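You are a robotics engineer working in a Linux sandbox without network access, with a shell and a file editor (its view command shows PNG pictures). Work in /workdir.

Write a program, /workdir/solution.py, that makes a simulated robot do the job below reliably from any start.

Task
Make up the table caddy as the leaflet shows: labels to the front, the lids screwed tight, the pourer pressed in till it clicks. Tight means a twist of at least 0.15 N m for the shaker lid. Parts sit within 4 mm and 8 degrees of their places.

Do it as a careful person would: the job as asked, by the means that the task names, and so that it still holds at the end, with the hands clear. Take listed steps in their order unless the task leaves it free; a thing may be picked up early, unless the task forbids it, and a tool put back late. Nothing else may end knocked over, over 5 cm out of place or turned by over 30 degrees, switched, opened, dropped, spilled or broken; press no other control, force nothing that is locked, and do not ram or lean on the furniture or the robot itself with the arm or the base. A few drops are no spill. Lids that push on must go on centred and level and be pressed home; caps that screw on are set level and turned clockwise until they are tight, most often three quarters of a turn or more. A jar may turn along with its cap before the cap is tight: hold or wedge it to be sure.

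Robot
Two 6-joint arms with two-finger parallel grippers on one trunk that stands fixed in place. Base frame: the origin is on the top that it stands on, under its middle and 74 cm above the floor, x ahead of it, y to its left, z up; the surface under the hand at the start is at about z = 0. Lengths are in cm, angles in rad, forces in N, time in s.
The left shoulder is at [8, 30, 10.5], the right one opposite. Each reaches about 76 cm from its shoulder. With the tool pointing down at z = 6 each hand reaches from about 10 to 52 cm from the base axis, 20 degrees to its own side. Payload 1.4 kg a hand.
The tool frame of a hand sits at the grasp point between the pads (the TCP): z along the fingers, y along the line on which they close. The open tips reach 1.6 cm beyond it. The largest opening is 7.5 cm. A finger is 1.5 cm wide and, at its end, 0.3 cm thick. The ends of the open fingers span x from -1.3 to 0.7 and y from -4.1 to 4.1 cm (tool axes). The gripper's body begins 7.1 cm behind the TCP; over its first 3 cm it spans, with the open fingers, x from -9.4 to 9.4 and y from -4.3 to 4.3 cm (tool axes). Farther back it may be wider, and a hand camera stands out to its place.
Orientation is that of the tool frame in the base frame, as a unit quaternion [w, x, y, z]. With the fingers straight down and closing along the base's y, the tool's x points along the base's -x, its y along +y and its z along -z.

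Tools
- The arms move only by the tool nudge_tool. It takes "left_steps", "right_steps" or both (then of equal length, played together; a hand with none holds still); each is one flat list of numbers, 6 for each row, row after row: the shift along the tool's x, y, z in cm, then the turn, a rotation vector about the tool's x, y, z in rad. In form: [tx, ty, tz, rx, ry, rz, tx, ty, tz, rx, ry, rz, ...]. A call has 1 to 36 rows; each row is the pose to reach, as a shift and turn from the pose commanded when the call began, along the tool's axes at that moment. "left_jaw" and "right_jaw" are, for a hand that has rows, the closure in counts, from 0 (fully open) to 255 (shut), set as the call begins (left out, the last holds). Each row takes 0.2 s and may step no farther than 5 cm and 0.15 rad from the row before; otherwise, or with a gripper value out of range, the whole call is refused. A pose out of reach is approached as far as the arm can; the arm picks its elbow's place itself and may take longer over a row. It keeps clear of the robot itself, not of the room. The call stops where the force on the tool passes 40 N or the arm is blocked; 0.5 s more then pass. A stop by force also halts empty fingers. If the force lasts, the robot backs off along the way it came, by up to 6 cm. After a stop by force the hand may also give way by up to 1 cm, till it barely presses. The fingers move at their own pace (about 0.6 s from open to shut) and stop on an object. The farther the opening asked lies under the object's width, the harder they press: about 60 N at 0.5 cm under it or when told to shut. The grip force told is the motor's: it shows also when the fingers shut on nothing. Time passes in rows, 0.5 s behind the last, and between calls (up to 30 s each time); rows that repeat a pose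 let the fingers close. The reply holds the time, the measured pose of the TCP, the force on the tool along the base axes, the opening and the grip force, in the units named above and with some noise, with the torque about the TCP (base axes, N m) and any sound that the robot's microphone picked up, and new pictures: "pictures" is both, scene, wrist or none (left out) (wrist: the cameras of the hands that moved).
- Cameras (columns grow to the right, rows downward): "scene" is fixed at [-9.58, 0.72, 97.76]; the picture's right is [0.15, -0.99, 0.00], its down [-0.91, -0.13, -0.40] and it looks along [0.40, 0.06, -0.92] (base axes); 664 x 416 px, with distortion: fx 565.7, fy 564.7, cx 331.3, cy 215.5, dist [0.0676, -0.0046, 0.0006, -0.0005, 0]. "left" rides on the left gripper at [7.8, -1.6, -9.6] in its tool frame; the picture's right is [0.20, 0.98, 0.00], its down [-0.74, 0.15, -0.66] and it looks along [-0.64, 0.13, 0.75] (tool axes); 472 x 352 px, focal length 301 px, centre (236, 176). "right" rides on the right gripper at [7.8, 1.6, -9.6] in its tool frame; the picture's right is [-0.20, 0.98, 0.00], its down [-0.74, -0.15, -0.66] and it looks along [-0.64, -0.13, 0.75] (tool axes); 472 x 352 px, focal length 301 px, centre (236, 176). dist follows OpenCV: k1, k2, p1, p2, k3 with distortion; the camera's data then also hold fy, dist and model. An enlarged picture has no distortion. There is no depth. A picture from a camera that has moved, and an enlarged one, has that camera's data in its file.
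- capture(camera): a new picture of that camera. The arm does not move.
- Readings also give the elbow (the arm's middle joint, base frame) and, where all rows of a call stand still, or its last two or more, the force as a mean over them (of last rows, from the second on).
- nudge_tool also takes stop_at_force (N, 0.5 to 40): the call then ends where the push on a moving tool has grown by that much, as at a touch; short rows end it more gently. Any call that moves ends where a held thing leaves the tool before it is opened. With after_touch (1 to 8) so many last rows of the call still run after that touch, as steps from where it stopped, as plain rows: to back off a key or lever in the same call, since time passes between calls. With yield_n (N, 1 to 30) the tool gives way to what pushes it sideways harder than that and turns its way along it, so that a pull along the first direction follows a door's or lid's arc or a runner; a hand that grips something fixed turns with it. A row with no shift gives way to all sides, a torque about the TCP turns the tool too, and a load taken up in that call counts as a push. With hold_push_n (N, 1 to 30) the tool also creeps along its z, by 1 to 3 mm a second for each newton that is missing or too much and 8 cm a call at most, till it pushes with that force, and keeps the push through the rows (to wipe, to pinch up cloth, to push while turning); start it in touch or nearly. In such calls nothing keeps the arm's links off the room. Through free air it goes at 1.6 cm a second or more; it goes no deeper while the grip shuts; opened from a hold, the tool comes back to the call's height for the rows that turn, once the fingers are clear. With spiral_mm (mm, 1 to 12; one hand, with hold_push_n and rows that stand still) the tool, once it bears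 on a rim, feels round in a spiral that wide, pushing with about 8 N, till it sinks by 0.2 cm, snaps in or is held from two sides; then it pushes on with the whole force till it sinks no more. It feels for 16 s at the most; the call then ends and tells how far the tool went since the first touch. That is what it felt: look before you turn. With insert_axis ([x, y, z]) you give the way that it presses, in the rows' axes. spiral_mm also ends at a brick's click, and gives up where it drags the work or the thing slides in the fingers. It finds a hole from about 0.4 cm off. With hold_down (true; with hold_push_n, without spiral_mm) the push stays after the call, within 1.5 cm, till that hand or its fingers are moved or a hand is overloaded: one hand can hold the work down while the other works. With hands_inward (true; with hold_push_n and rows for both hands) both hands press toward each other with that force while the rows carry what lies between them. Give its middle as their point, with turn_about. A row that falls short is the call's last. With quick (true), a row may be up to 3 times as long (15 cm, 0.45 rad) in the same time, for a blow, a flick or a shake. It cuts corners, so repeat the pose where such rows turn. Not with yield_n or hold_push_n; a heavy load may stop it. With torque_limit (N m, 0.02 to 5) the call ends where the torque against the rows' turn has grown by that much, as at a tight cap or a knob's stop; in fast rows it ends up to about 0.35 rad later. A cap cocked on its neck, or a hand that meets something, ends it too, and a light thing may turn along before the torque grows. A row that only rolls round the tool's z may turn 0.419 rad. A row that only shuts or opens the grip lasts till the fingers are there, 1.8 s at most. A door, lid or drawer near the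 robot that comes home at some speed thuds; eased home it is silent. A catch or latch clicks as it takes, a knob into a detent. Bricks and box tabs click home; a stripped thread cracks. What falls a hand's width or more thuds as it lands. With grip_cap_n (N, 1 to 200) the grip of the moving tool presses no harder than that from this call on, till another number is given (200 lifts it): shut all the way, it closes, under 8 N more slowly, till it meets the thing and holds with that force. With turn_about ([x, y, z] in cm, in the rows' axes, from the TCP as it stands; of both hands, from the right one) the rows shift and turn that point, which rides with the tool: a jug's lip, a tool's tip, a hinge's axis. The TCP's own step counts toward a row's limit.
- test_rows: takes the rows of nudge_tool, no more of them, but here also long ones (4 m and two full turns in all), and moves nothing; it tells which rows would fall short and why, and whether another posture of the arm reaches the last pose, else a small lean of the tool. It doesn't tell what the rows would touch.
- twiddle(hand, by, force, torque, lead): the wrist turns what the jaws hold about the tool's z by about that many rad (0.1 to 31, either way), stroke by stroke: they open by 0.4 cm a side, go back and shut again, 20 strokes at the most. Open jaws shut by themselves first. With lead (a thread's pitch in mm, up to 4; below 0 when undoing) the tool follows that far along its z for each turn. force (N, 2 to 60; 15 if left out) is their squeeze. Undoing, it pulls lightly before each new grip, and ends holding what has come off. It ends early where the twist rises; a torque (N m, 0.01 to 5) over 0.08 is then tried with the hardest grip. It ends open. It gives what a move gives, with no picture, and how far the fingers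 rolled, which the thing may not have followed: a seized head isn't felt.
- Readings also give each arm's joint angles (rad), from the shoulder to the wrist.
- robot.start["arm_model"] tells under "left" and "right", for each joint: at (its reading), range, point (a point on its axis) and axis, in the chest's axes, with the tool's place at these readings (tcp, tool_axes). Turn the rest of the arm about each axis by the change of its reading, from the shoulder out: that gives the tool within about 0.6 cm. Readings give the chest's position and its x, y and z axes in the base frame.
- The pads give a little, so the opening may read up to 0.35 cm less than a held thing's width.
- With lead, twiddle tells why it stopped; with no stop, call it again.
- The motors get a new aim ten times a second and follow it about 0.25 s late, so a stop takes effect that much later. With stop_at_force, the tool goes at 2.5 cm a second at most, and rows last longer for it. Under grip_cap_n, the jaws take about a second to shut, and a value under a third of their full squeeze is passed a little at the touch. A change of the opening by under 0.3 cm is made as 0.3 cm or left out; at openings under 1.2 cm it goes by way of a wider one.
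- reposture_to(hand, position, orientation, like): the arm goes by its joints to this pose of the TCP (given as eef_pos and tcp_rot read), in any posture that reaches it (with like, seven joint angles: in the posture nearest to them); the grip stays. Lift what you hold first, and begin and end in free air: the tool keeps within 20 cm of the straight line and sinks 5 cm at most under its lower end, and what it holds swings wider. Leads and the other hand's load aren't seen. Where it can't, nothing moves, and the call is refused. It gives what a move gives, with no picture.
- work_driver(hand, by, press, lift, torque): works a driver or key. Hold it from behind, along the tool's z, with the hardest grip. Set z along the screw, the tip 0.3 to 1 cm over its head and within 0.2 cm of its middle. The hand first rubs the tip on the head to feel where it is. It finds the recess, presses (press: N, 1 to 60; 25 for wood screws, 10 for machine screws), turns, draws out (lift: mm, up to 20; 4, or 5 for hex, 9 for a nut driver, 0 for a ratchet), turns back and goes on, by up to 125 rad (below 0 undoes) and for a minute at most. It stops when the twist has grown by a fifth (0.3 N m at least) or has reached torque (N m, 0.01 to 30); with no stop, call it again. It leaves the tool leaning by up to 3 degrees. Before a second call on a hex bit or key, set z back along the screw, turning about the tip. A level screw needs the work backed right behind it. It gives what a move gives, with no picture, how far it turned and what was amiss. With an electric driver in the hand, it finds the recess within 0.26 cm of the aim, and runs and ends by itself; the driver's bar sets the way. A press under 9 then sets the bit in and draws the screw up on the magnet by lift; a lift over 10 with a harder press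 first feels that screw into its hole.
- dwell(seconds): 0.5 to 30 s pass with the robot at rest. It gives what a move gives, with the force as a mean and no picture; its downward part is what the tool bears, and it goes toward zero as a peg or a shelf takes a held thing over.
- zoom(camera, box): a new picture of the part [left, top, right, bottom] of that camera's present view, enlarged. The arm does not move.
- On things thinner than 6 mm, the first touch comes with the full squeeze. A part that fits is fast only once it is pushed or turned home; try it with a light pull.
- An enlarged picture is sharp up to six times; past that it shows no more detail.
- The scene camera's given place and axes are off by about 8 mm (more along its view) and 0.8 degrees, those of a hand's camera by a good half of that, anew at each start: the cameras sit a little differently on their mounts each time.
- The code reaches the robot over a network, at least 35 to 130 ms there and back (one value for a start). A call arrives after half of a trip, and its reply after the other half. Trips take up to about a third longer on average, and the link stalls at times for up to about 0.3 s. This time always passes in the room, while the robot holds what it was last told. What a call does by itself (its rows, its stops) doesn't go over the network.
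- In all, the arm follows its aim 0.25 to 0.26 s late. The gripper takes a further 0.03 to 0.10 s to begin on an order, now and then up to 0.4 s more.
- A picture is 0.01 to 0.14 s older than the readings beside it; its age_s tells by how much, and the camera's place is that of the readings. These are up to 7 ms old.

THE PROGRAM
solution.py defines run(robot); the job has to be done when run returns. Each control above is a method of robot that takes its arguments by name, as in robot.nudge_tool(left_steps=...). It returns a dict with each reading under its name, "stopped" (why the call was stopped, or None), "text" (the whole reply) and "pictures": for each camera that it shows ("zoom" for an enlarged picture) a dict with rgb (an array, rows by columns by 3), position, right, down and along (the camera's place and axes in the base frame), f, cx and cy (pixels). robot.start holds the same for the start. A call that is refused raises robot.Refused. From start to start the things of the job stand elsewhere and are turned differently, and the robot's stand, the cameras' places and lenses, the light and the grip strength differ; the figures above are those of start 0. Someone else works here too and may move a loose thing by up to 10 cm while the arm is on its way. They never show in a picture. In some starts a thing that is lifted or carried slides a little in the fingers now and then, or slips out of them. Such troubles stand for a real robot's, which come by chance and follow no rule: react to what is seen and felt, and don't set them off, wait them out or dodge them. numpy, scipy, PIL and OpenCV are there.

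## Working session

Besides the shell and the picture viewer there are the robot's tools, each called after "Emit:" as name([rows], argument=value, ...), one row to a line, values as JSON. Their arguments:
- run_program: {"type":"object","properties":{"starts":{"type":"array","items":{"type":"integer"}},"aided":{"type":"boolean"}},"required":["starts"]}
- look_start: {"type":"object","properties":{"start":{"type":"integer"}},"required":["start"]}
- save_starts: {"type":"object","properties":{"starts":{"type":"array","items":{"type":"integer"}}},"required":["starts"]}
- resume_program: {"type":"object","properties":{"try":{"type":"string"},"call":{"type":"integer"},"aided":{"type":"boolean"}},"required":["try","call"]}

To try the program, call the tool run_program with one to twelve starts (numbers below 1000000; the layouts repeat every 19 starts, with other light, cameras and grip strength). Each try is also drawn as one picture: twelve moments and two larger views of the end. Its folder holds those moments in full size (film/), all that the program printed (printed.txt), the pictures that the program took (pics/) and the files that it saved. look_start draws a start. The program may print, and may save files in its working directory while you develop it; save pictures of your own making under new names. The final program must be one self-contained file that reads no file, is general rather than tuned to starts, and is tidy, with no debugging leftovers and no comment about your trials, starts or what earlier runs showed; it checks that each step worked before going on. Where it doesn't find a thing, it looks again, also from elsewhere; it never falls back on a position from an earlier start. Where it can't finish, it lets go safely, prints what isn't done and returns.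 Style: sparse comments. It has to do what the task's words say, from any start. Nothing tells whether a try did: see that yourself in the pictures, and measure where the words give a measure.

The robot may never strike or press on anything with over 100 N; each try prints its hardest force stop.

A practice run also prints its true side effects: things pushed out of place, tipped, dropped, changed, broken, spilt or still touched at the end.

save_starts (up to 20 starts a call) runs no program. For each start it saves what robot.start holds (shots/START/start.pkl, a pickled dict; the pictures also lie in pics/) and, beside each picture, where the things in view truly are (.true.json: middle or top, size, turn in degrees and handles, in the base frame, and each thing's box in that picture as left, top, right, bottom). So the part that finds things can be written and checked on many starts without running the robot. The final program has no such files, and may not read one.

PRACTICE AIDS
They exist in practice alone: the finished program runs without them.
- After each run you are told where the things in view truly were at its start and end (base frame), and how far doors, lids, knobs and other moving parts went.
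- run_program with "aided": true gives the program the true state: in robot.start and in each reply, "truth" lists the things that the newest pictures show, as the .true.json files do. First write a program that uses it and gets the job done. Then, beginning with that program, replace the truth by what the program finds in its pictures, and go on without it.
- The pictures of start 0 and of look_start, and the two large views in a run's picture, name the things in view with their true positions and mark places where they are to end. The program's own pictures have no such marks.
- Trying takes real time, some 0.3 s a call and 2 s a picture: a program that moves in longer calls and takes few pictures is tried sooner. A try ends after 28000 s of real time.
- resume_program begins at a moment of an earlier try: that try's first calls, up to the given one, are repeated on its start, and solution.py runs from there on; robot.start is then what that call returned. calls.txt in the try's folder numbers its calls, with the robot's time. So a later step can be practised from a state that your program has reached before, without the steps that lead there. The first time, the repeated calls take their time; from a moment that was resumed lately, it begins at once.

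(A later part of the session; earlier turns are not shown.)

```bash
cd /workdir && cat src/e_arm.py
```

```text
from d_room import *  # BUILD
from scipy.sparse.csgraph import dijkstra


# ---------------------------------------------------------------- the arms

# What sets an arm apart from its readings: foot, joint zeros, sag per N m, backlash, the camera's seat.
ERROR_MEAN = np.r_[0.2, 0, -0.07, np.zeros(6), 0, 7.5e-4, 7e-4, 0.0044, 0.0124, 0.016,
                   -0.002, -1e-4, 0, -1e-4, -2e-4, -6e-4, np.zeros(6)]
ERROR_SPREAD = np.r_[[0.06] * 3, 0.007, 0.006, 0.007, 0.028, 0.025, 0.048, 1e-5, 3e-4, 6e-4, 0.002, 0.004, 0.008,
                     [5e-4] * 6, 0.25, 0.32, 0.6, 0.006, 0.004, 0.004]
HOME = backward(pose(FLANGE[:3, :3], (33.7, 0, 12)))
COMPLIANCE = np.array([0.0125, 0.0125, 0.0125, 0.1, 0.1, 0.1])  # rad per N m
FULL_OPENING = 7.5


def picture_pose(picture):
    axes = np.c_[picture["right"], picture["down"], picture["along"]]
    return pose(Rotation.from_matrix(axes).as_matrix(), picture["position"])


class Arm:
    """One arm. Joint angles are those that its motors read; poses are where the tool truly is."""

    def __init__(self, robot, side, room):
        self.robot, self.side, self.sign, self.room = robot, side, SIDES[side], room
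        self.foot, self.errors = shift((6.0, 30.0 * self.sign, 0.0)), ERROR_MEAN.copy()
        self.way, self.other = np.zeros(6), None
        self.held = self.grip = self.leg = self.clasp = None
        self.sounds = []
        self.margin, self.random = 2.5, np.random.default_rng(0)
        self.note(robot.start)
        self.aim = self.read
        self.lens = Shot(robot.start["pictures"][side], None)
        self.seat = inv(self.read) @ picture_pose(robot.start["pictures"][side])
        self.postures, self.cameras = self.stances(), (None, None)

    def note(self, reply):
        self.reply, self.opening = reply, reply[self.side + "_opening"]
        turn = Rotation.from_quat(np.roll(reply[self.side + "_tcp_rot"], -1))
        self.read = pose(turn.as_matrix(), reply[self.side + "_eef_pos"])
        self.q = backward(inv(self.foot) @ self.read)
        self.force, self.torque = reply[self.side + "_force"], reply[self.side + "_wrist_torque"]
        self.sounds.append(str(reply.get("heard")))
        if self.held and not self.emptied():
            self.held.T = self.tool() @ self.grip

    def base(self, errors):
        return self.foot @ shift(errors[..., :3] + forward(HOME)[0][:3, 3] - forward(HOME + errors[..., 3:9])[0][..., :3, 3])

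    def true_joints(self, q, way, errors):
        return q + errors[..., 3:9] + errors[..., 9:15] * gravity_torques(q) + errors[..., 15:21] * way

    def tool(self, q=None, way=0.0, errors=None):
        q, way = (self.q, self.way) if q is None else (q, way)
        errors = self.errors if errors is None else errors
        return self.base(errors) @ forward(self.true_joints(q, way, errors))[0]

    def mount(self, errors=None):
        return self.seat @ twist((self.errors if errors is None else errors)[..., 21:])

    def solve(self, T, way=0.0):
        true = q = backward(inv(self.base(self.errors)) @ T)
        for _ in range(2):
            q = q + true - self.true_joints(q, way, self.errors)
        return q

    def droop(self, q):
        """How far the load pulls the soft joints from their aims."""
        if not self.held:
            return 0.0
        T, points, axes = forward(q)
        lever = apply(T @ self.grip, self.held.kind.heart)[..., None, :] - points
        return COMPLIANCE * self.held.kind.weight / 100 * (np.cross(lever, -UP) * axes).sum(-1)

    def leeway(self, q):
        return np.minimum(room_to_limits(q), room_to_limits(q + self.errors[3:9]) + 0.01)

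    # ------------------------------------------------------------ room to move

    def spheres(self, Q, opening, load=None):
        T, joints, axes = forward(Q + self.errors[3:9] + self.errors[9:15] * gravity_torques(Q))
        hand = hand_spheres(self.sign, opening)
        hand = hand if load is None else np.r_[hand, load]
        elbow, wrist, centre = joints[:, 2], joints[:, 3], joints[:, 4]
        links = [elbow + (wrist - elbow) * t for t in (0.25, 0.5, 0.75, 1.0)]
        links += [centre + axes[:, 4] * d for d in (0.0, 3.5, 6.5)] + [(wrist + centre) / 2 + axes[:, 4] * 5]
        P = np.concatenate([apply(T, hand[:, :3]), np.stack(links, 1)], 1)
        return apply(self.base(self.errors), P), np.r_[hand[:, 3], [4.2] * 4, [3.5] * 4]

    def load(self):
        if not self.held:
            return None
        spheres = self.held.spheres()
        return np.c_[apply(self.grip, spheres[:, :3]), spheres[:, 3]]

    def outline(self):
        P, radii = self.spheres(self.q[None], self.opening, self.load())
        return [slab(part.min(0) - 3, part.max(0) + 3) for part in (P[0, :-8], P[0, -8:])]

    def obstacles(self, skip=(), alone=False):
        return self.room.solids((self.held, *skip)) + ([] if alone else self.other.outline())

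    def gaps(self, Q, opening=None, skip=(), load=None, alone=False):
        opening, solids = self.opening if opening is None else opening, self.obstacles(skip, alone)
        parts = np.array_split(Q, len(Q) // 1000 + 1)
        return np.concatenate([clearance(*self.spheres(part, opening, load), solids) for part in parts])

    def trace(self, a, b, step, turn):
        """Joint angles on the straight way from a to b, close enough for the given tool steps."""
        T = self.tool(np.linspace(a, b, 9))
        far, turned = apart(T[:-1], T[1:])
        return np.linspace(a, b, int(8 * max(far.max() / step, turned.max() / turn)) + 2)

    def retreat(self, q, way, distances):
        """Postures that take the tool away from that of q, leaning it outward as far as the wrist needs."""
        T, across = forward(q)[0], rot(2, q[0])
        leans = across @ rot(1, -np.arange(0, 1.2, 0.02)) @ across.T
        Q = backward(pose(leans @ T[:3, :3], T[:3, 3] + np.outer(distances, way)[:, None]))
        good = self.leeway(Q) > 0
        return Q[np.arange(len(Q)), good.argmax(1)][good.any(1)]

    def route(self, goal):
        """Corners of a free way to the goal. A load is kept low and level."""
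        ends, load, solids = np.array([self.q, goal]), self.load(), self.obstacles()
        tools, slack = self.tool(ends), np.minimum(self.gaps(ends, load=load) - 0.15, self.margin)
        ups = (tools @ self.grip)[:, :3, 2] if self.held else None

        def free(Q):
            T = self.tool(Q)
            need = [s + growth * np.maximum(norm(T[:, :3, 3] - end[:3, 3], axis=1) - 1, 0) for s, end in zip(slack, tools)]
            ok = clearance(*self.spheres(Q, self.opening, load), solids) >= np.minimum(np.min(need, 0), self.margin)
            return ok & ((T @ self.grip)[:, 2, 2] > ups[:, 2].min() - 0.25) if self.held else ok

        for growth, spread, count in ((0.25, 1, 160), (0.2, 1, 30), (0.1, 1, 70), (0.1, 3, 160), (0.03, 2, 40), (0, 2, 100)):
            if free(self.trace(self.q, goal, 1.2, 0.1)).all():
                return [goal]
            seeds = np.concatenate([self.retreat(q, way, (2, 4, 7, 11, 16, 22))
                                    for q, T in zip(ends, tools) for way in (UP, -T[:3, 2])])
            (a, b), (t, scale) = self.random.choice(np.r_[ends, seeds], (2, 1500)), self.random.random((2, 1500, 1))
            Q = a + t * (b - a) + self.random.normal(size=(1500, 6)) * scale * spread * (0.3, 0.25, 0.2, 0.3, 0.2, 0.4)
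            Q[:, 3] = np.minimum(Q[:, 3], UPPER[3] - 0.06)
            Q = np.r_[seeds, Q[self.leeway(Q) > 0][:700]]
            Q = np.r_[ends, Q[free(Q)][:count]]
            T = self.tool(Q)
            cost = norm(T[:, None, :3, 3] - T[:, :3, 3], axis=2) + 8 * norm(Q[:, None] - Q, axis=2) + 4
            if self.held:
                cost *= 1 + np.maximum(T[:, None, 2, 3], T[:, 2, 3]) / 12
            checked = set()
            while len(checked) < 250:
                length, before = dijkstra(cost, indices=1, return_predecessors=True)
                if np.isinf(length[0]):
                    break
                way = [0]
                while way[-1] != 1:
                    way.append(before[way[-1]])
                for i, j in zip(way, way[1:]):
                    if (i, j) not in checked:
                        checked.add((i, j))
                        if not free(self.trace(Q[i], Q[j], 1.2, 0.1)).all():
                            cost[i, j] = cost[j, i] = np.inf
                            break
                else:
                    return list(Q[way[1:]])
        return None

    # ------------------------------------------------------------ moving

    def send(self, aims, jaw=None, **options):
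        """Plays one call's rows and keeps track of the pose that is commanded after it."""
        rows = {self.side + "_steps": untwist(inv(self.aim) @ np.array(aims)).ravel().tolist()}
        if jaw is not None:
            rows[self.side + "_jaw"] = int(np.clip(round(255 * (1 - jaw / FULL_OPENING)), 0, 255))
        before = self.q
        self.note(self.robot.nudge_tool(**rows, **options))
        self.way = np.clip(self.way + (self.q - before) / 0.004, -1, 1)
        far, turned = apart(self.read, aims[-1])
        short = far > 4 or turned > 0.25 or any(key.startswith(self.side + " hand out of reach") for key in self.reply)
        stopped = self.reply["stopped"] or ("out of reach" if short else None)
        self.aim = self.read if stopped else aims[-1]
        return stopped

    def play(self, Q, **options):
        """Runs through joint angles, a row each; tells why it stopped early, if it did."""
        if not np.isfinite(Q).all():
            raise Trouble(f"out of the {self.side} arm's reach")
        aims = self.foot @ forward(Q - self.droop(Q))[0]
        for part in np.array_split(aims, (len(aims) + 35) // 36):
            stopped = self.send(part, **options)
            if stopped:
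                return stopped
        return None

    def aimed(self):
        q = backward(inv(self.foot) @ self.aim)
        return q + self.droop(q)

    def travel(self, goal):
        corners = self.route(goal) if np.isfinite(goal).all() else None
        if corners is None:
            raise Trouble(f"no free way for the {self.side} arm")
        step, turn = (2.0, 0.09) if self.held else (3.5, 0.13)
        corners = [self.aimed()] + corners
        Q = np.concatenate([self.trace(a, b, step, turn)[1:] for a, b in zip(corners, corners[1:])])
        Q = np.r_[[corners[0]] * 2, Q, [goal] * 2]
        stopped = self.play((Q[:-2] + Q[1:-1] + Q[2:]) / 3)
        self.way = np.where(np.abs(goal - corners[-2]) > 0.01, np.sign(goal - corners[-2]), self.way)
        if stopped:
            raise Trouble(f"the {self.side} arm was stopped on its way: {stopped}")
        if not self.held and (np.array(apart(self.read, self.aim)) > (1.3, 0.06)).any():
            say(" lag", self.q - goal)  # DEBUG
            self.aim = self.read

    def line(self, A, B, step=1.0, turn=0.08):
        far, turned = apart(A, B)
        t = np.linspace(0, 1, int(max(far / step, turned / turn)) + 2)[1:]
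        T = between(A, B, t)
        T[:, :3, 3] = A[:3, 3] + np.outer(t, B[:3, 3] - A[:3, 3])
        return self.solve(T)

    def glide(self, T, step=1.0, **options):
        """Moves the tool straight to a pose."""
        Q = self.line(self.tool(self.aimed()), T, step)
        if not (room_to_limits(Q) > -0.04).all():
            raise Trouble(f"out of the {self.side} arm's reach")
        return self.play(np.r_[Q, Q[-1:]], **options)

    def settle(self, T, near=0.05, tries=10, strain=0.03):
        """Creeps through the joints' friction till the tool is at T."""
        plain = self.solve(T)
        for _ in range(tries):
            far, turned = apart(self.tool(), T)
            if far < near and turned < near / 8:
                return
            miss = self.solve(T, self.way) - self.q
            turning_back = (miss * self.way < 0) & (np.abs(miss) > 0.0008)
            step = miss + 0.002 * np.sign(miss) * turning_back
            if self.play(self.trace(self.aimed(), plain + np.clip(self.aimed() + step - plain, -strain, strain), 1.0, 0.1)):
                return

    def relax(self):
        self.play(self.trace(self.aimed(), self.q, 1.0, 0.1))

    def jaws(self, opening):
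        self.send([self.aim] * 4, opening)

    def emptied(self):
        return self.opening < 0.55 * self.clasp

    def withdraw(self, distance):
        """Draws the hand back along its fingers, as far as it can go."""
        T = self.tool(self.aimed())
        Q = self.line(T, T @ shift(-distance * UP), 0.7)
        Q = Q[np.cumprod(room_to_limits(Q) > -0.02) > 0]
        if len(Q):
            self.play(np.r_[Q, Q[-1:]])

    def rise(self, height=26.0):
        Q = np.r_[[self.aimed()], self.retreat(self.aimed(), UP, np.arange(1.5, height - self.aim[2, 3], 1.5))]
        if len(Q) > 1:
            self.play(np.concatenate([self.trace(a, b, 2.0, 0.1)[1:] for a, b in zip(Q, Q[1:])]))

    def park(self):
        rests = np.array([[turn * self.sign, -0.55, 0.05, -0.25, 0.0, 0.0] for turn in (0.9, 0.6, 0.3, 0.0)])
        if np.abs(self.q - rests).max(1).min() > 0.05:
            self.travel(rests[np.argmax(self.gaps(rests) > 2.5)])

    # ------------------------------------------------------------ seeing

    def blinds(self):
        """Convex pieces of the hand, in its camera's frame."""
        return [apply(inv(self.mount()), piece) for piece in finger_corners(self.opening)]

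    def look(self, around=None):
        """A picture from the hand camera, enlarged round the given points."""
        half, centre = self.lens.size / 2, None
        if around is not None:
            uv = np.clip(self.lens.pixels(apply(inv(self.tool() @ self.mount()), around)), 0, self.lens.size)
            half = half * np.clip(((uv.max(0) - uv.min(0) + 24) / self.lens.size).max(), 0.2, 1)
            centre = np.clip((uv.max(0) + uv.min(0)) / 2, half, self.lens.size - half)
        if half[0] < 0.45 * self.lens.size[0]:
            box = np.r_[np.ceil(centre - half), np.floor(centre + half)].tolist()
            picture = self.robot.zoom(camera=self.side, box=box)["pictures"]["zoom"]
        else:
            picture = self.robot.capture(camera=self.side)["pictures"][self.side]
        shot = Shot(picture, None)
        shot.arm, shot.way = self, self.way
        shot.q = backward(inv(self.foot) @ picture_pose(picture) @ inv(self.seat))
        shot.T = self.tool(shot.q, shot.way) @ self.mount()
        for piece in self.blinds():
            shot.cover(piece, 0.008 * self.margin ** 2)
        return shot

    def stances(self):
        """Many postures from which the camera looks down on the table."""
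        Q = self.random.uniform((-1.7, -0.9, -1.0, -1.9, -1.25, -1.9), (1.7, 1.3, 1.1, -0.12, 1.25, 1.9), (160000, 6))
        T = self.foot @ forward(Q)[0]
        x, y, z = T[:, :3, 3].T
        keep = (z > 6) & (z < 38) & (x > 10) & (x < 56) & (y * self.sign > -20) & (T[:, 2, 2] < -0.35)
        return Q[keep & ((T @ self.seat)[:, 2, 2] < -0.25)]

    def sights(self, points):
        """For each stance: the camera's place, and which of the points are in its picture."""
        if self.cameras[0] is not self.errors:
            self.cameras = self.errors, self.tool(self.postures) @ self.mount()
        self.lens.covered[:] = 0
        for piece in self.blinds():
            self.lens.cover(piece, 0.04)
        self.lens.covered[:8], self.lens.covered[:, :8], self.lens.covered[:, -8:] = 1, 1, 1
        Q = apply(inv(self.cameras[1]), points)
        return self.cameras[1][:, :3, 3], self.lens.open_at(self.lens.pixels(Q)) & (Q[..., 2] > 4)

    def take_stance(self, merit, bonus=None):
        """Goes to the free stance of most merit; bonus(i) may add to that of the best few."""
        merit = merit - 0.04 * norm(self.postures - self.q, axis=1)
        best = np.argsort(-merit)[:1500]
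        best = best[self.gaps(self.postures[best], load=self.load()) > self.margin + 0.5]
        if self.held:
            best = best[(self.tool(self.postures[best]) @ self.grip)[:, 2, 2] > min(0.7, self.held.T[2, 2] - 0.2)]
        best = best[:40]
        if bonus:
            best = best[np.argsort([-merit[i] - bonus(i) for i in best])]
        for i in best[:4]:
            if self.route(self.postures[i]):
                self.travel(self.postures[i])
                return i
        raise Trouble(f"the {self.side} arm finds no place to look from")
```

```bash
cd /workdir && cat src/j_hands.py
```

```text
from i_plan import *  # BUILD


# ---------------------------------------------------------------- handling things

class Hands(Bench):
    """Taking, carrying and setting down, each checked by sight."""

    def glance(self, arm):
        return screen_off(arm.look(), self.room.things)

    def grasp(self, thing, leg):
        arm, holds = self.use(leg.arm), HOLDS[thing.kind]
        G, width, standoff = holds.G[leg.hold], holds.width[leg.hold], holds.standoff[leg.hold]
        arm.jaws(min(width + SPARE + 3 * apart(thing.T, leg.start)[1], FULL_OPENING))
        Q = arm.solve(backed(leg.start @ G, standoff + np.array([1.5, 0.7, 0])))
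        good = (arm.leeway(Q) > 0.03) & (arm.gaps(np.nan_to_num(Q)) > arm.margin)
        arm.travel(Q[good.argmax() if good.any() else -1])
        shot = self.glance(arm)
        fit = coloured(thing, track(thing, thing.T, shot, on_table(thing, thing.T, 0.4, 0.2, 0.015, 0.05)), [shot])
        say("   pregrasp %.2f %.2f %.0f" % (merit(fit), fit.colour, fit.amount), fit.T[:3, 3] - thing.T[:3, 3], shot=shot, fits=[(thing, fit.T)])  # DEBUG
        if merit(fit) < 0.5:
            raise Trouble(f"the {thing.name} is no longer where it was")
        T = fit.T @ inv(thing.T) @ leg.start @ G
        arm.glide(backed(T, standoff))
        arm.settle(backed(T, standoff), 0.15, 2)
        if arm.glide(T, 0.8) or apart(arm.tool(), T)[0] > 0.7:
            arm.glide(backed(T, standoff))
            raise Trouble(f"the hand met something on its way to the {thing.name}")
        arm.settle(T, 0.08, 4)
        arm.jaws(0)
        say("   shut", arm=arm, T=T)  # DEBUG
        if not -0.45 < arm.opening - width < 0.25:
            self.release(arm, width, standoff)
            raise Trouble(f"the jaws did not close well on the {thing.name}")
        arm.held, arm.grip, arm.leg, arm.clasp = thing, inv(G), leg, arm.opening
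        thing.T = leg.start = T @ arm.grip

    def lift(self, arm):
        stopped = arm.glide(raised(arm.leg.start @ inv(arm.grip), LIFT + 0.3), 0.7)
        if stopped:
            raise Trouble(f"the {arm.held.name} could not be lifted: {stopped}")
        self.check_hold(arm)

    def check_hold(self, arm):
        """Measures how a thing sits in the fingers; gives the picture."""
        thing = arm.held
        if arm.emptied():
            raise Trouble(f"the {thing.name} slipped out of the fingers")
        shot = self.glance(arm)
        tool = arm.tool(shot.q, shot.way)
        T = tool @ arm.grip
        for scale in (1, 3):
            prior = spread(thing, T, tool, 0.2 * scale, 0.06, 0.2 * scale, 0.012, 0.05 * scale, 0.012)
            fit = coloured(thing, track(thing, T, shot, prior), [shot])
            say("   hold %.2f %.2f %.0f" % (merit(fit), fit.colour, fit.amount), untwist(inv(tool) @ fit.T @ inv(arm.grip)) * (1, 1, 1, 57, 57, 57), shot=shot, fits=[(thing, fit.T)])  # DEBUG
            if merit(fit) > 0.55:
                arm.grip, thing.T = inv(tool) @ fit.T, fit.T
            if merit(fit) > 0.55 or fit.amount < 35:
                return screen_off(shot, self.room.things)
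        raise Trouble(f"the {thing.name} cannot be made out in the fingers")

    def poise(self, arm, T, hover, locate):
        """Carries a thing to a height over its place T, which locate finds anew in each picture.

        Gives the tool's pose for that place.
        """
        arm.travel(arm.solve(raised(T @ inv(arm.grip), hover)))
        for _ in range(5):
            T = locate(self.check_hold(arm))
            tool = (arm.held.alike(T) if arm.held.kind.round else T) @ inv(arm.grip)
            far, turned = apart(arm.tool(), raised(tool, hover))
            say("   poise", arm=arm, T=raised(tool, hover))  # DEBUG
            if far < 0.3 and turned < 0.025:
                return tool
            if arm.gaps(arm.line(arm.tool(), tool)[-1:])[0] < -0.1 or arm.glide(raised(tool, hover)):
                break
            arm.settle(raised(tool, hover), 0.1, 3)
        raise Trouble(f"the {arm.held.name} could not be brought over its place")

    def feed(self, arm, tool, rim, bite, pitch):
        """Feels a thing by bite into an opening whose rim it meets so high over the tool pose; gives that pose, corrected."""
        over = rim + 0.35
        for k in range(20):
            T = shift(pitch * np.sqrt(k) * np.array([np.cos(2.4 * k), np.sin(2.4 * k), 0])) @ tool
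            arm.settle(raised(T, over), 0.04)
            say("   over", arm=arm, T=raised(T, over))  # DEBUG
            for height in np.linspace(over, rim - bite, 4)[1:]:
                arm.settle(raised(T, height), 0, 1)
                say("   feed", arm=arm, T=raised(T, height))  # DEBUG
            reached = arm.tool()[2, 3] - T[2, 3]
            if arm.emptied():
                break
            if reached < rim - bite + 0.3:
                return T
            over = reached + 0.45
            arm.glide(raised(T, over))
        raise Trouble(f"the {arm.held.name} does not go in")

    def release(self, arm, width, standoff):
        arm.held = None
        arm.relax()
        arm.jaws(min(width + SPARE - 0.4, FULL_OPENING))
        arm.withdraw(standoff)

    def let_go(self, arm, T):
        """Leaves the held thing at T."""
        holds, thing = HOLDS[arm.held.kind], arm.held
        self.release(arm, holds.width[arm.leg.hold], holds.standoff[arm.leg.hold] + 0.5)
        thing.T = T

    def lower(self, arm, tool):
        """Lets the held thing down till it stands; gives how high over the tool pose that is."""
        for height in np.arange(arm.tool()[2, 3] - tool[2, 3] - 0.4, -1.2, -0.4):
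            arm.settle(raised(tool, height), 0, 1)
            say("   lower", arm=arm, T=raised(tool, height))  # DEBUG
            if arm.tool()[2, 3] > tool[2, 3] + height + 0.3:
                break
        return arm.tool()[2, 3] - tool[2, 3]

    def set_down(self, arm, T):
        tool = self.poise(arm, T, 2.0, lambda shot: T)
        arm.glide(raised(tool, 0.6), 0.5)
        self.lower(arm, tool)
        self.let_go(arm, T)

    def put_back(self, arm):
        """Returns the held thing to where it was taken from, by feel."""
        T = arm.leg.start
        tool = T @ inv(arm.grip)
        if norm(arm.tool()[:2, 3] - tool[:2, 3]) > 1:
            arm.rise(arm.aim[2, 3] + 4)
            arm.travel(arm.solve(raised(tool, LIFT)))
        arm.settle(raised(tool, max(arm.tool()[2, 3] - tool[2, 3], 0.5)), 0.1, 3)
        rim = self.lower(arm, tool)
        if rim > 0.8 and T[2, 2] > 0.99 and arm.held.kind in (SIGN, POURER):
            self.lower(arm, self.feed(arm, tool, rim, 0.8, 0.1))
        self.let_go(arm, T)

    def spot_caddy(self, shot):
        fit = track(self.caddy, self.caddy.T, shot, spread(self.caddy, self.caddy.T, self.caddy.T, 0.3, 0.3, 0.15, 0.006, 0.006, 0.015))
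        say("   caddy %.2f %.0f" % (fit.support, fit.amount), untwist(inv(self.caddy.T) @ fit.T) * (1, 1, 1, 57, 57, 57), shot=shot, fits=[(self.caddy, fit.T)])  # DEBUG
        if fit.amount < 30:
            return self.caddy.T
        if fit.support < 0.55:
            raise Trouble("the caddy is no longer where it was")
        return fit.T
```

```bash
cd /workdir && cat src/k_job.py
```

```text
from j_hands import *  # BUILD


# ---------------------------------------------------------------- the job

LID_TOUCH, LID_HOME, POURER_HOME, SIGN_FOOT = 7.6, 7.0, 11.2, 1.0
TURN, PITCH, TIGHT = 0.04, 0.045, 0.4


def stroke(arm, T, G, skip):
    """The longest run of tool poses by which an arm can turn a lid at T clockwise with the hold G."""
    tools = T @ spin(2, -np.arange(0, 4 * np.pi, TURN)) @ G
    Q = arm.solve(np.array([tools, raised(tools, 1.2), raised(tools, -1.2)]))
    good = np.flatnonzero((arm.leeway(Q).min(0) > 0.03) & (arm.gaps(np.nan_to_num(Q[0]), 6.2, skip, alone=True) > 0.5))
    return tools[max(np.split(good, np.flatnonzero(np.diff(good) > 1) + 1), key=len)]


def stroke_costs(arm, T, skip):
    holds = HOLDS[LID]
    cost = np.full(len(holds.G), np.inf)
    for tilt in (-30, -15, 0, 15):
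        angle = TURN * len(stroke(arm, T, holds.G[holds.tilt == tilt][0], skip))
        cost[holds.tilt == tilt] = 5 * ramp(angle, 4, 1) + abs(tilt) / 30 if angle > 0.9 else np.inf
    return cost


class Job(Hands):
    """The leaflet's steps."""

    def fetch(self, thing, goal, whim):
        """Ends with a thing in a hand that can bring it to its goal."""
        for _ in range(5):
            self.inspect(thing)
            leg = plan(self.arms, thing, goal if thing.faced or thing.name not in PRINT else None, whim)
            say(" leg", versus(thing), leg.arm.side, "tilt %.0f w%.1f cost %.1f" % (HOLDS[thing.kind].tilt[leg.hold], HOLDS[thing.kind].width[leg.hold], leg.cost), "final" if leg.final else leg.end[:3, 3])  # DEBUG
            self.grasp(thing, leg)
            self.lift(leg.arm)
            if leg.final:
                return leg.arm
            self.set_down(leg.arm, leg.end)
        raise Trouble(f"the {thing.name} cannot be turned the right way")

    def gauge(self, thing, under=None):
        """Measures a thing that has been put in its place, and in the same pictures the jar under it."""
        shots = []
        for _ in range(4):
            shots.append(self.close_up(thing, shots, also=under))
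            fit = fuse(thing, thing.T, shots[-2:])
            say("   gauge %.2f" % merit(fit), shot=shots[-1], fits=[(thing, fit.T)])  # DEBUG
            if len(shots) > 1 and merit(fit) > LIKELY:
                if under:
                    under.move_to(fuse(under, under.T, shots[-2:]).T)
                return thing.move_to(fit.T)
        self.relocate(thing)
        raise Trouble(f"the {thing.name} is not where it was put")

    def spot(self, thing, shot):
        fit = coloured(thing, track(thing, thing.T, shot, on_table(thing, thing.T, 0.15, 0.08, 0.008, 0.03)), [shot])
        say("   spot %.2f %.0f" % (merit(fit), fit.amount), fit.T[:3, 3] - thing.T[:3, 3], shot=shot, fits=[(thing, fit.T)])  # DEBUG
        if merit(fit) < 0.45:
            raise Trouble(f"the {thing.name} is no longer where it was")
        return fit.T

    def pocket(self, jar, whim):
        place = shift((POCKET_X, POCKETS[jar.name], POCKET_FLOOR))
        if not sits(jar, self.caddy.T @ place):
            goal = Goal(self.caddy.T @ place, 3.0)
            arm = self.fetch(jar, goal, whim)
            tool = self.poise(arm, goal.T, goal.hover, lambda shot: self.spot_caddy(shot) @ place)
            tool = self.feed(arm, tool, CADDY_TOP - POCKET_FLOOR, 0.9, 0.12)
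            if abs(self.lower(arm, tool)) > 0.6:
                raise Trouble(f"the {jar.name} does not stand on the floor of its pocket")
            self.let_go(arm, goal.T)
        jar.faced = False
        self.inspect(jar)
        say(" pocketed", versus(jar))  # DEBUG
        if not (jar.faced and sits(jar, self.caddy.T @ place)):
            raise Trouble(f"the {jar.name} does not sit right")

    def cap(self, jar, whim):
        start, home = raised(jar.T, LID_TOUCH), raised(jar.T, LID_HOME)
        lids = [thing for thing in self.room.things if thing.kind is LID]
        lids = [lid for lid in lids if not self.in_caddy(lid) or norm(lid.T[:2, 3] - home[:2, 3]) < 4] or lids
        lid = min(lids, key=lambda lid: norm(lid.middle - start[:3, 3]))
        goal = Goal(start, 1.4, lambda arm: stroke_costs(arm, start, (jar, lid)))
        if sits(lid, home, 0.5, 0.07):
            leg = plan(self.arms, lid, goal, whim)
            arm, G = leg.arm, HOLDS[LID].G[leg.hold]
            lid.T = leg.start = stroke(arm, lid.T, G, (jar, lid))[3] @ inv(G)
            self.grasp(lid, leg)
        else:
            arm = self.fetch(lid, goal, whim)
            first = stroke(arm, start, inv(arm.grip), (jar, lid))[3] @ arm.grip
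            tool = self.poise(arm, first, goal.hover, lambda shot: raised(self.spot(jar, shot), LID_TOUCH))
            arm.settle(raised(tool, 0.8), 0.04)
            for height in (0.4, 0.0, -0.3):
                arm.settle(raised(tool, height), 0, 1)
                say("   seat", arm=arm, T=tool)  # DEBUG
            if arm.emptied():
                raise Trouble("the lid slipped out of the fingers")
            lid.T = tool @ arm.grip
        self.screw(arm, jar, lid)
        self.gauge(lid, jar)
        say(" capped", versus(lid), versus(jar), (inv(jar.T) @ lid.T)[:3, 3])  # DEBUG
        if not sits(lid, raised(jar.T, LID_HOME), 0.6, 0.07) or lid.T[2, 3] - jar.T[2, 3] > LID_HOME + 0.25:
            raise Trouble(f"the {jar.name} shaker's lid is not down")

    def screw(self, arm, jar, lid):
        """Turns a lid that is held on its jar till it is tight, pressing on it so that the caddy stays put."""
        G, arm.held, snug = inv(arm.grip), None, False
        for _ in range(14):
            tools = stroke(arm, lid.T, G, (jar, lid))
            k, sunk = apart(arm.tool(), tools)[1].argmin(), 0.0
            if arm.opening > 5:
                arm.play(arm.solve(tools[k::-3]))
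                arm.settle(tools[0], 0.08, 3)
                arm.jaws(0)
                k = 0
            while k < len(tools) - 1 and not arm.emptied():
                part = tools[[k + 1] * 3] if snug else tools[k + 1:k + 37]
                sunk = min(sunk + PITCH * TURN * len(part), lid.T[2, 3] - jar.T[2, 3] - LID_HOME)
                stopped = arm.play(arm.solve(raised(part, -sunk - (1.2 if snug else 0.5))), torque_limit=0.6 if snug else 0.15)
                k = apart(arm.tool(arm.aimed()), tools)[1].argmin()
                say("   turn", k, "%.2f" % sunk, arm=arm, T=raised(tools[k], -sunk))  # DEBUG
                if snug and (arm.torque[2] > TIGHT or stopped):
                    k = apart(arm.tool(), tools)[1].argmin()
                    lid.T = raised(tools[k], -sunk) @ inv(G) @ spin(2, 0.09)
                    arm.glide(lid.T @ G, 0.4)
                    return self.release(arm, 4.4, 3.0)
                snug = snug or stopped or arm.torque[2] > 0.18
            lid.T = raised(lid.T, -sunk)
            arm.glide(raised(tools[k], -sunk), 0.6)
            arm.jaws(6)
            G = HOLDS[LID].G[arm.leg.hold]
        raise Trouble("the lid does not take")

    def plug(self, cruet, pourer, whim):
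        goal = Goal(raised(cruet.T, POURER_HOME), 2.3, lambda arm: np.where(HOLDS[POURER].usual, 0, np.inf))
        again = sits(pourer, goal.T)
        if again:
            leg = plan(self.arms, pourer, goal, whim)
            self.grasp(pourer, leg)
            arm, tool = leg.arm, leg.arm.tool()
            arm.sounds = []
        else:
            arm = self.fetch(pourer, goal, whim)
            tool = self.poise(arm, arm.leg.end, goal.hover, lambda shot: raised(self.spot(cruet, shot), POURER_HOME))
            arm.sounds = []
            tool = self.feed(arm, tool, 1.3, 1.1, 0.1)
        for _ in range(24):
            clicked = any(sound in heard for heard in arm.sounds for sound in ("snap", "click"))
            firm = arm.force[2] > 32
            if clicked or firm:
                break
            arm.settle(raised(tool, arm.tool()[2, 3] - tool[2, 3] - 0.45), 0, 1, 0.4)
            say("   press", arm=arm, T=tool)  # DEBUG
        self.let_go(arm, goal.T)
        self.gauge(pourer, cruet)
        say(" plugged", versus(pourer), versus(cruet), (inv(cruet.T) @ pourer.T)[:3, 3])  # DEBUG
        # A pourer that is home already gives no second click.
        if not (sits(pourer, raised(cruet.T, POURER_HOME), 0.4) and (clicked or again and firm)):
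            raise Trouble("the pourer has not clicked in")

    def post(self, sign, whim):
        slot = shift((*SLOT[:2], SIGN_FOOT))
        if not sits(sign, self.caddy.T @ slot):
            goal = Goal(self.caddy.T @ slot, SLOT[2] - SIGN_FOOT + 0.9)
            arm = self.fetch(sign, goal, whim)
            place = inv(self.caddy.T) @ arm.leg.end
            tool = self.poise(arm, arm.leg.end, goal.hover, lambda shot: self.spot_caddy(shot) @ place)
            tool = self.feed(arm, tool, SLOT[2] - SIGN_FOOT, 0.9, 0.13)
            if abs(self.lower(arm, tool)) > 0.6:
                raise Trouble("the sign does not stand on the floor of its slot")
            self.straighten(arm, sign)
            self.let_go(arm, arm.leg.end)
        self.gauge(sign)
        say(" posted", versus(sign), (inv(self.caddy.T @ slot) @ sign.T)[:3, 3])  # DEBUG
        if not sits(sign, self.caddy.T @ slot):
            raise Trouble("the sign does not sit right")

    def straighten(self, arm, sign):
        """Stands the held sign plumb, as the other arm sees it from the side, so that it doesn't tip when let go."""
        arm.relax()
        try:
            shot = self.close_up(sign, [], [arm.other.sign * self.caddy.T[:3, 1]])
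        except Trouble:
            return
        for _ in range(4):
            fit = track(sign, sign.T, shot, on_table(sign, sign.T, 0.3, 0.2, 0.025, 0.01))
            lean = fit.T[:3, 2] @ self.caddy.T[:3, 0]
            say("   lean %.1f %.2f" % (57.3 * lean, fit.support), arm=arm, shot=shot, fits=[(sign, fit.T)])  # DEBUG
            if abs(lean) < 0.005 or fit.support < 0.5:
                break
            foot = pose(self.caddy.T[:3, :3], sign.T[:3, 3])
            arm.settle(foot @ spin(1, -lean) @ inv(foot) @ arm.tool(), 0.03, 4)
            shot = screen_off(arm.other.look(sign.corners), self.room.things)
        arm.other.park()

    # ------------------------------------------------------------ seeing it through

    def recover(self):
        """Frees the hands after a step has gone wrong, and finds again what may have moved."""
        self.room.unknown, dropped = [], []
        for arm in self.arms:
            if arm.held and arm.emptied():
                dropped.append(arm.held)
                arm.held = None
            elif arm.held:
                self.put_back(arm)
            elif arm.opening > 0.3 and arm.reply[arm.side + "_grip_force"] > 10:
                self.release(arm, arm.opening, 3.0)
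            arm.rise()
        for thing in dropped:
            self.relocate(thing)
        if self.caddy:
            self.check_caddy()

    def persist(self, step, *things):
        """Tries a step, each time less bound to the easiest way; tells whether it got done."""
        for attempt in range(6):
            try:
                if attempt and things:
                    self.recover()
                step(*things, attempt) if things else step()
                return True
            except Exception as trouble:
                print("trouble:", trouble)
                say(" ", blame())  # DEBUG
                snap(self, "trouble%d" % len(ROBOT.log))  # DEBUG
        return False

    def make_up(self):
        """Works through the leaflet; gives what is left undone."""
        if not self.persist(self.wake):
            return ["everything"]
        snap(self, "wake")  # DEBUG
        shakers, cruet = [self.room[name] for name in ("cheese", "chilli", "oregano")], self.room["oil"]
        steps = [(f"{jar.name} shaker in its pocket", self.pocket, jar) for jar in shakers]
        steps += [(f"lid tight on the {jar.name} shaker", self.cap, jar) for jar in shakers]
        steps += [("cruet in its pocket", self.pocket, cruet), ("pourer pressed in", self.plug, cruet, self.room["pourer"]),
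                  ("sign in its slot", self.post, self.room["sign"])]
        while steps and self.persist(*steps[0][1:]):
            steps.pop(0)
            snap(self, str(9 - len(steps)))  # DEBUG
        return [step[0] for step in steps]

    def stand_clear(self):
        for arm in self.arms:
            try:
                if arm.held and not arm.emptied():
                    self.put_back(arm)
            except Exception:
                self.lower(arm, raised(arm.tool(), -arm.held.corners[:, 2].min()))
                self.let_go(arm, arm.held.T)
            arm.held = None
            arm.rise()


def sits(thing, T, near=0.6, askew=0.14):
    far, turned = apart(thing.T, T if thing.name in PRINT else thing.alike(T))
    return far < near and turned < askew


def run(robot):
    job = Job(robot)
    undone = job.make_up()
    job.stand_clear()
    print("not done: " + "; ".join(undone) if undone else "the caddy is made up")
```

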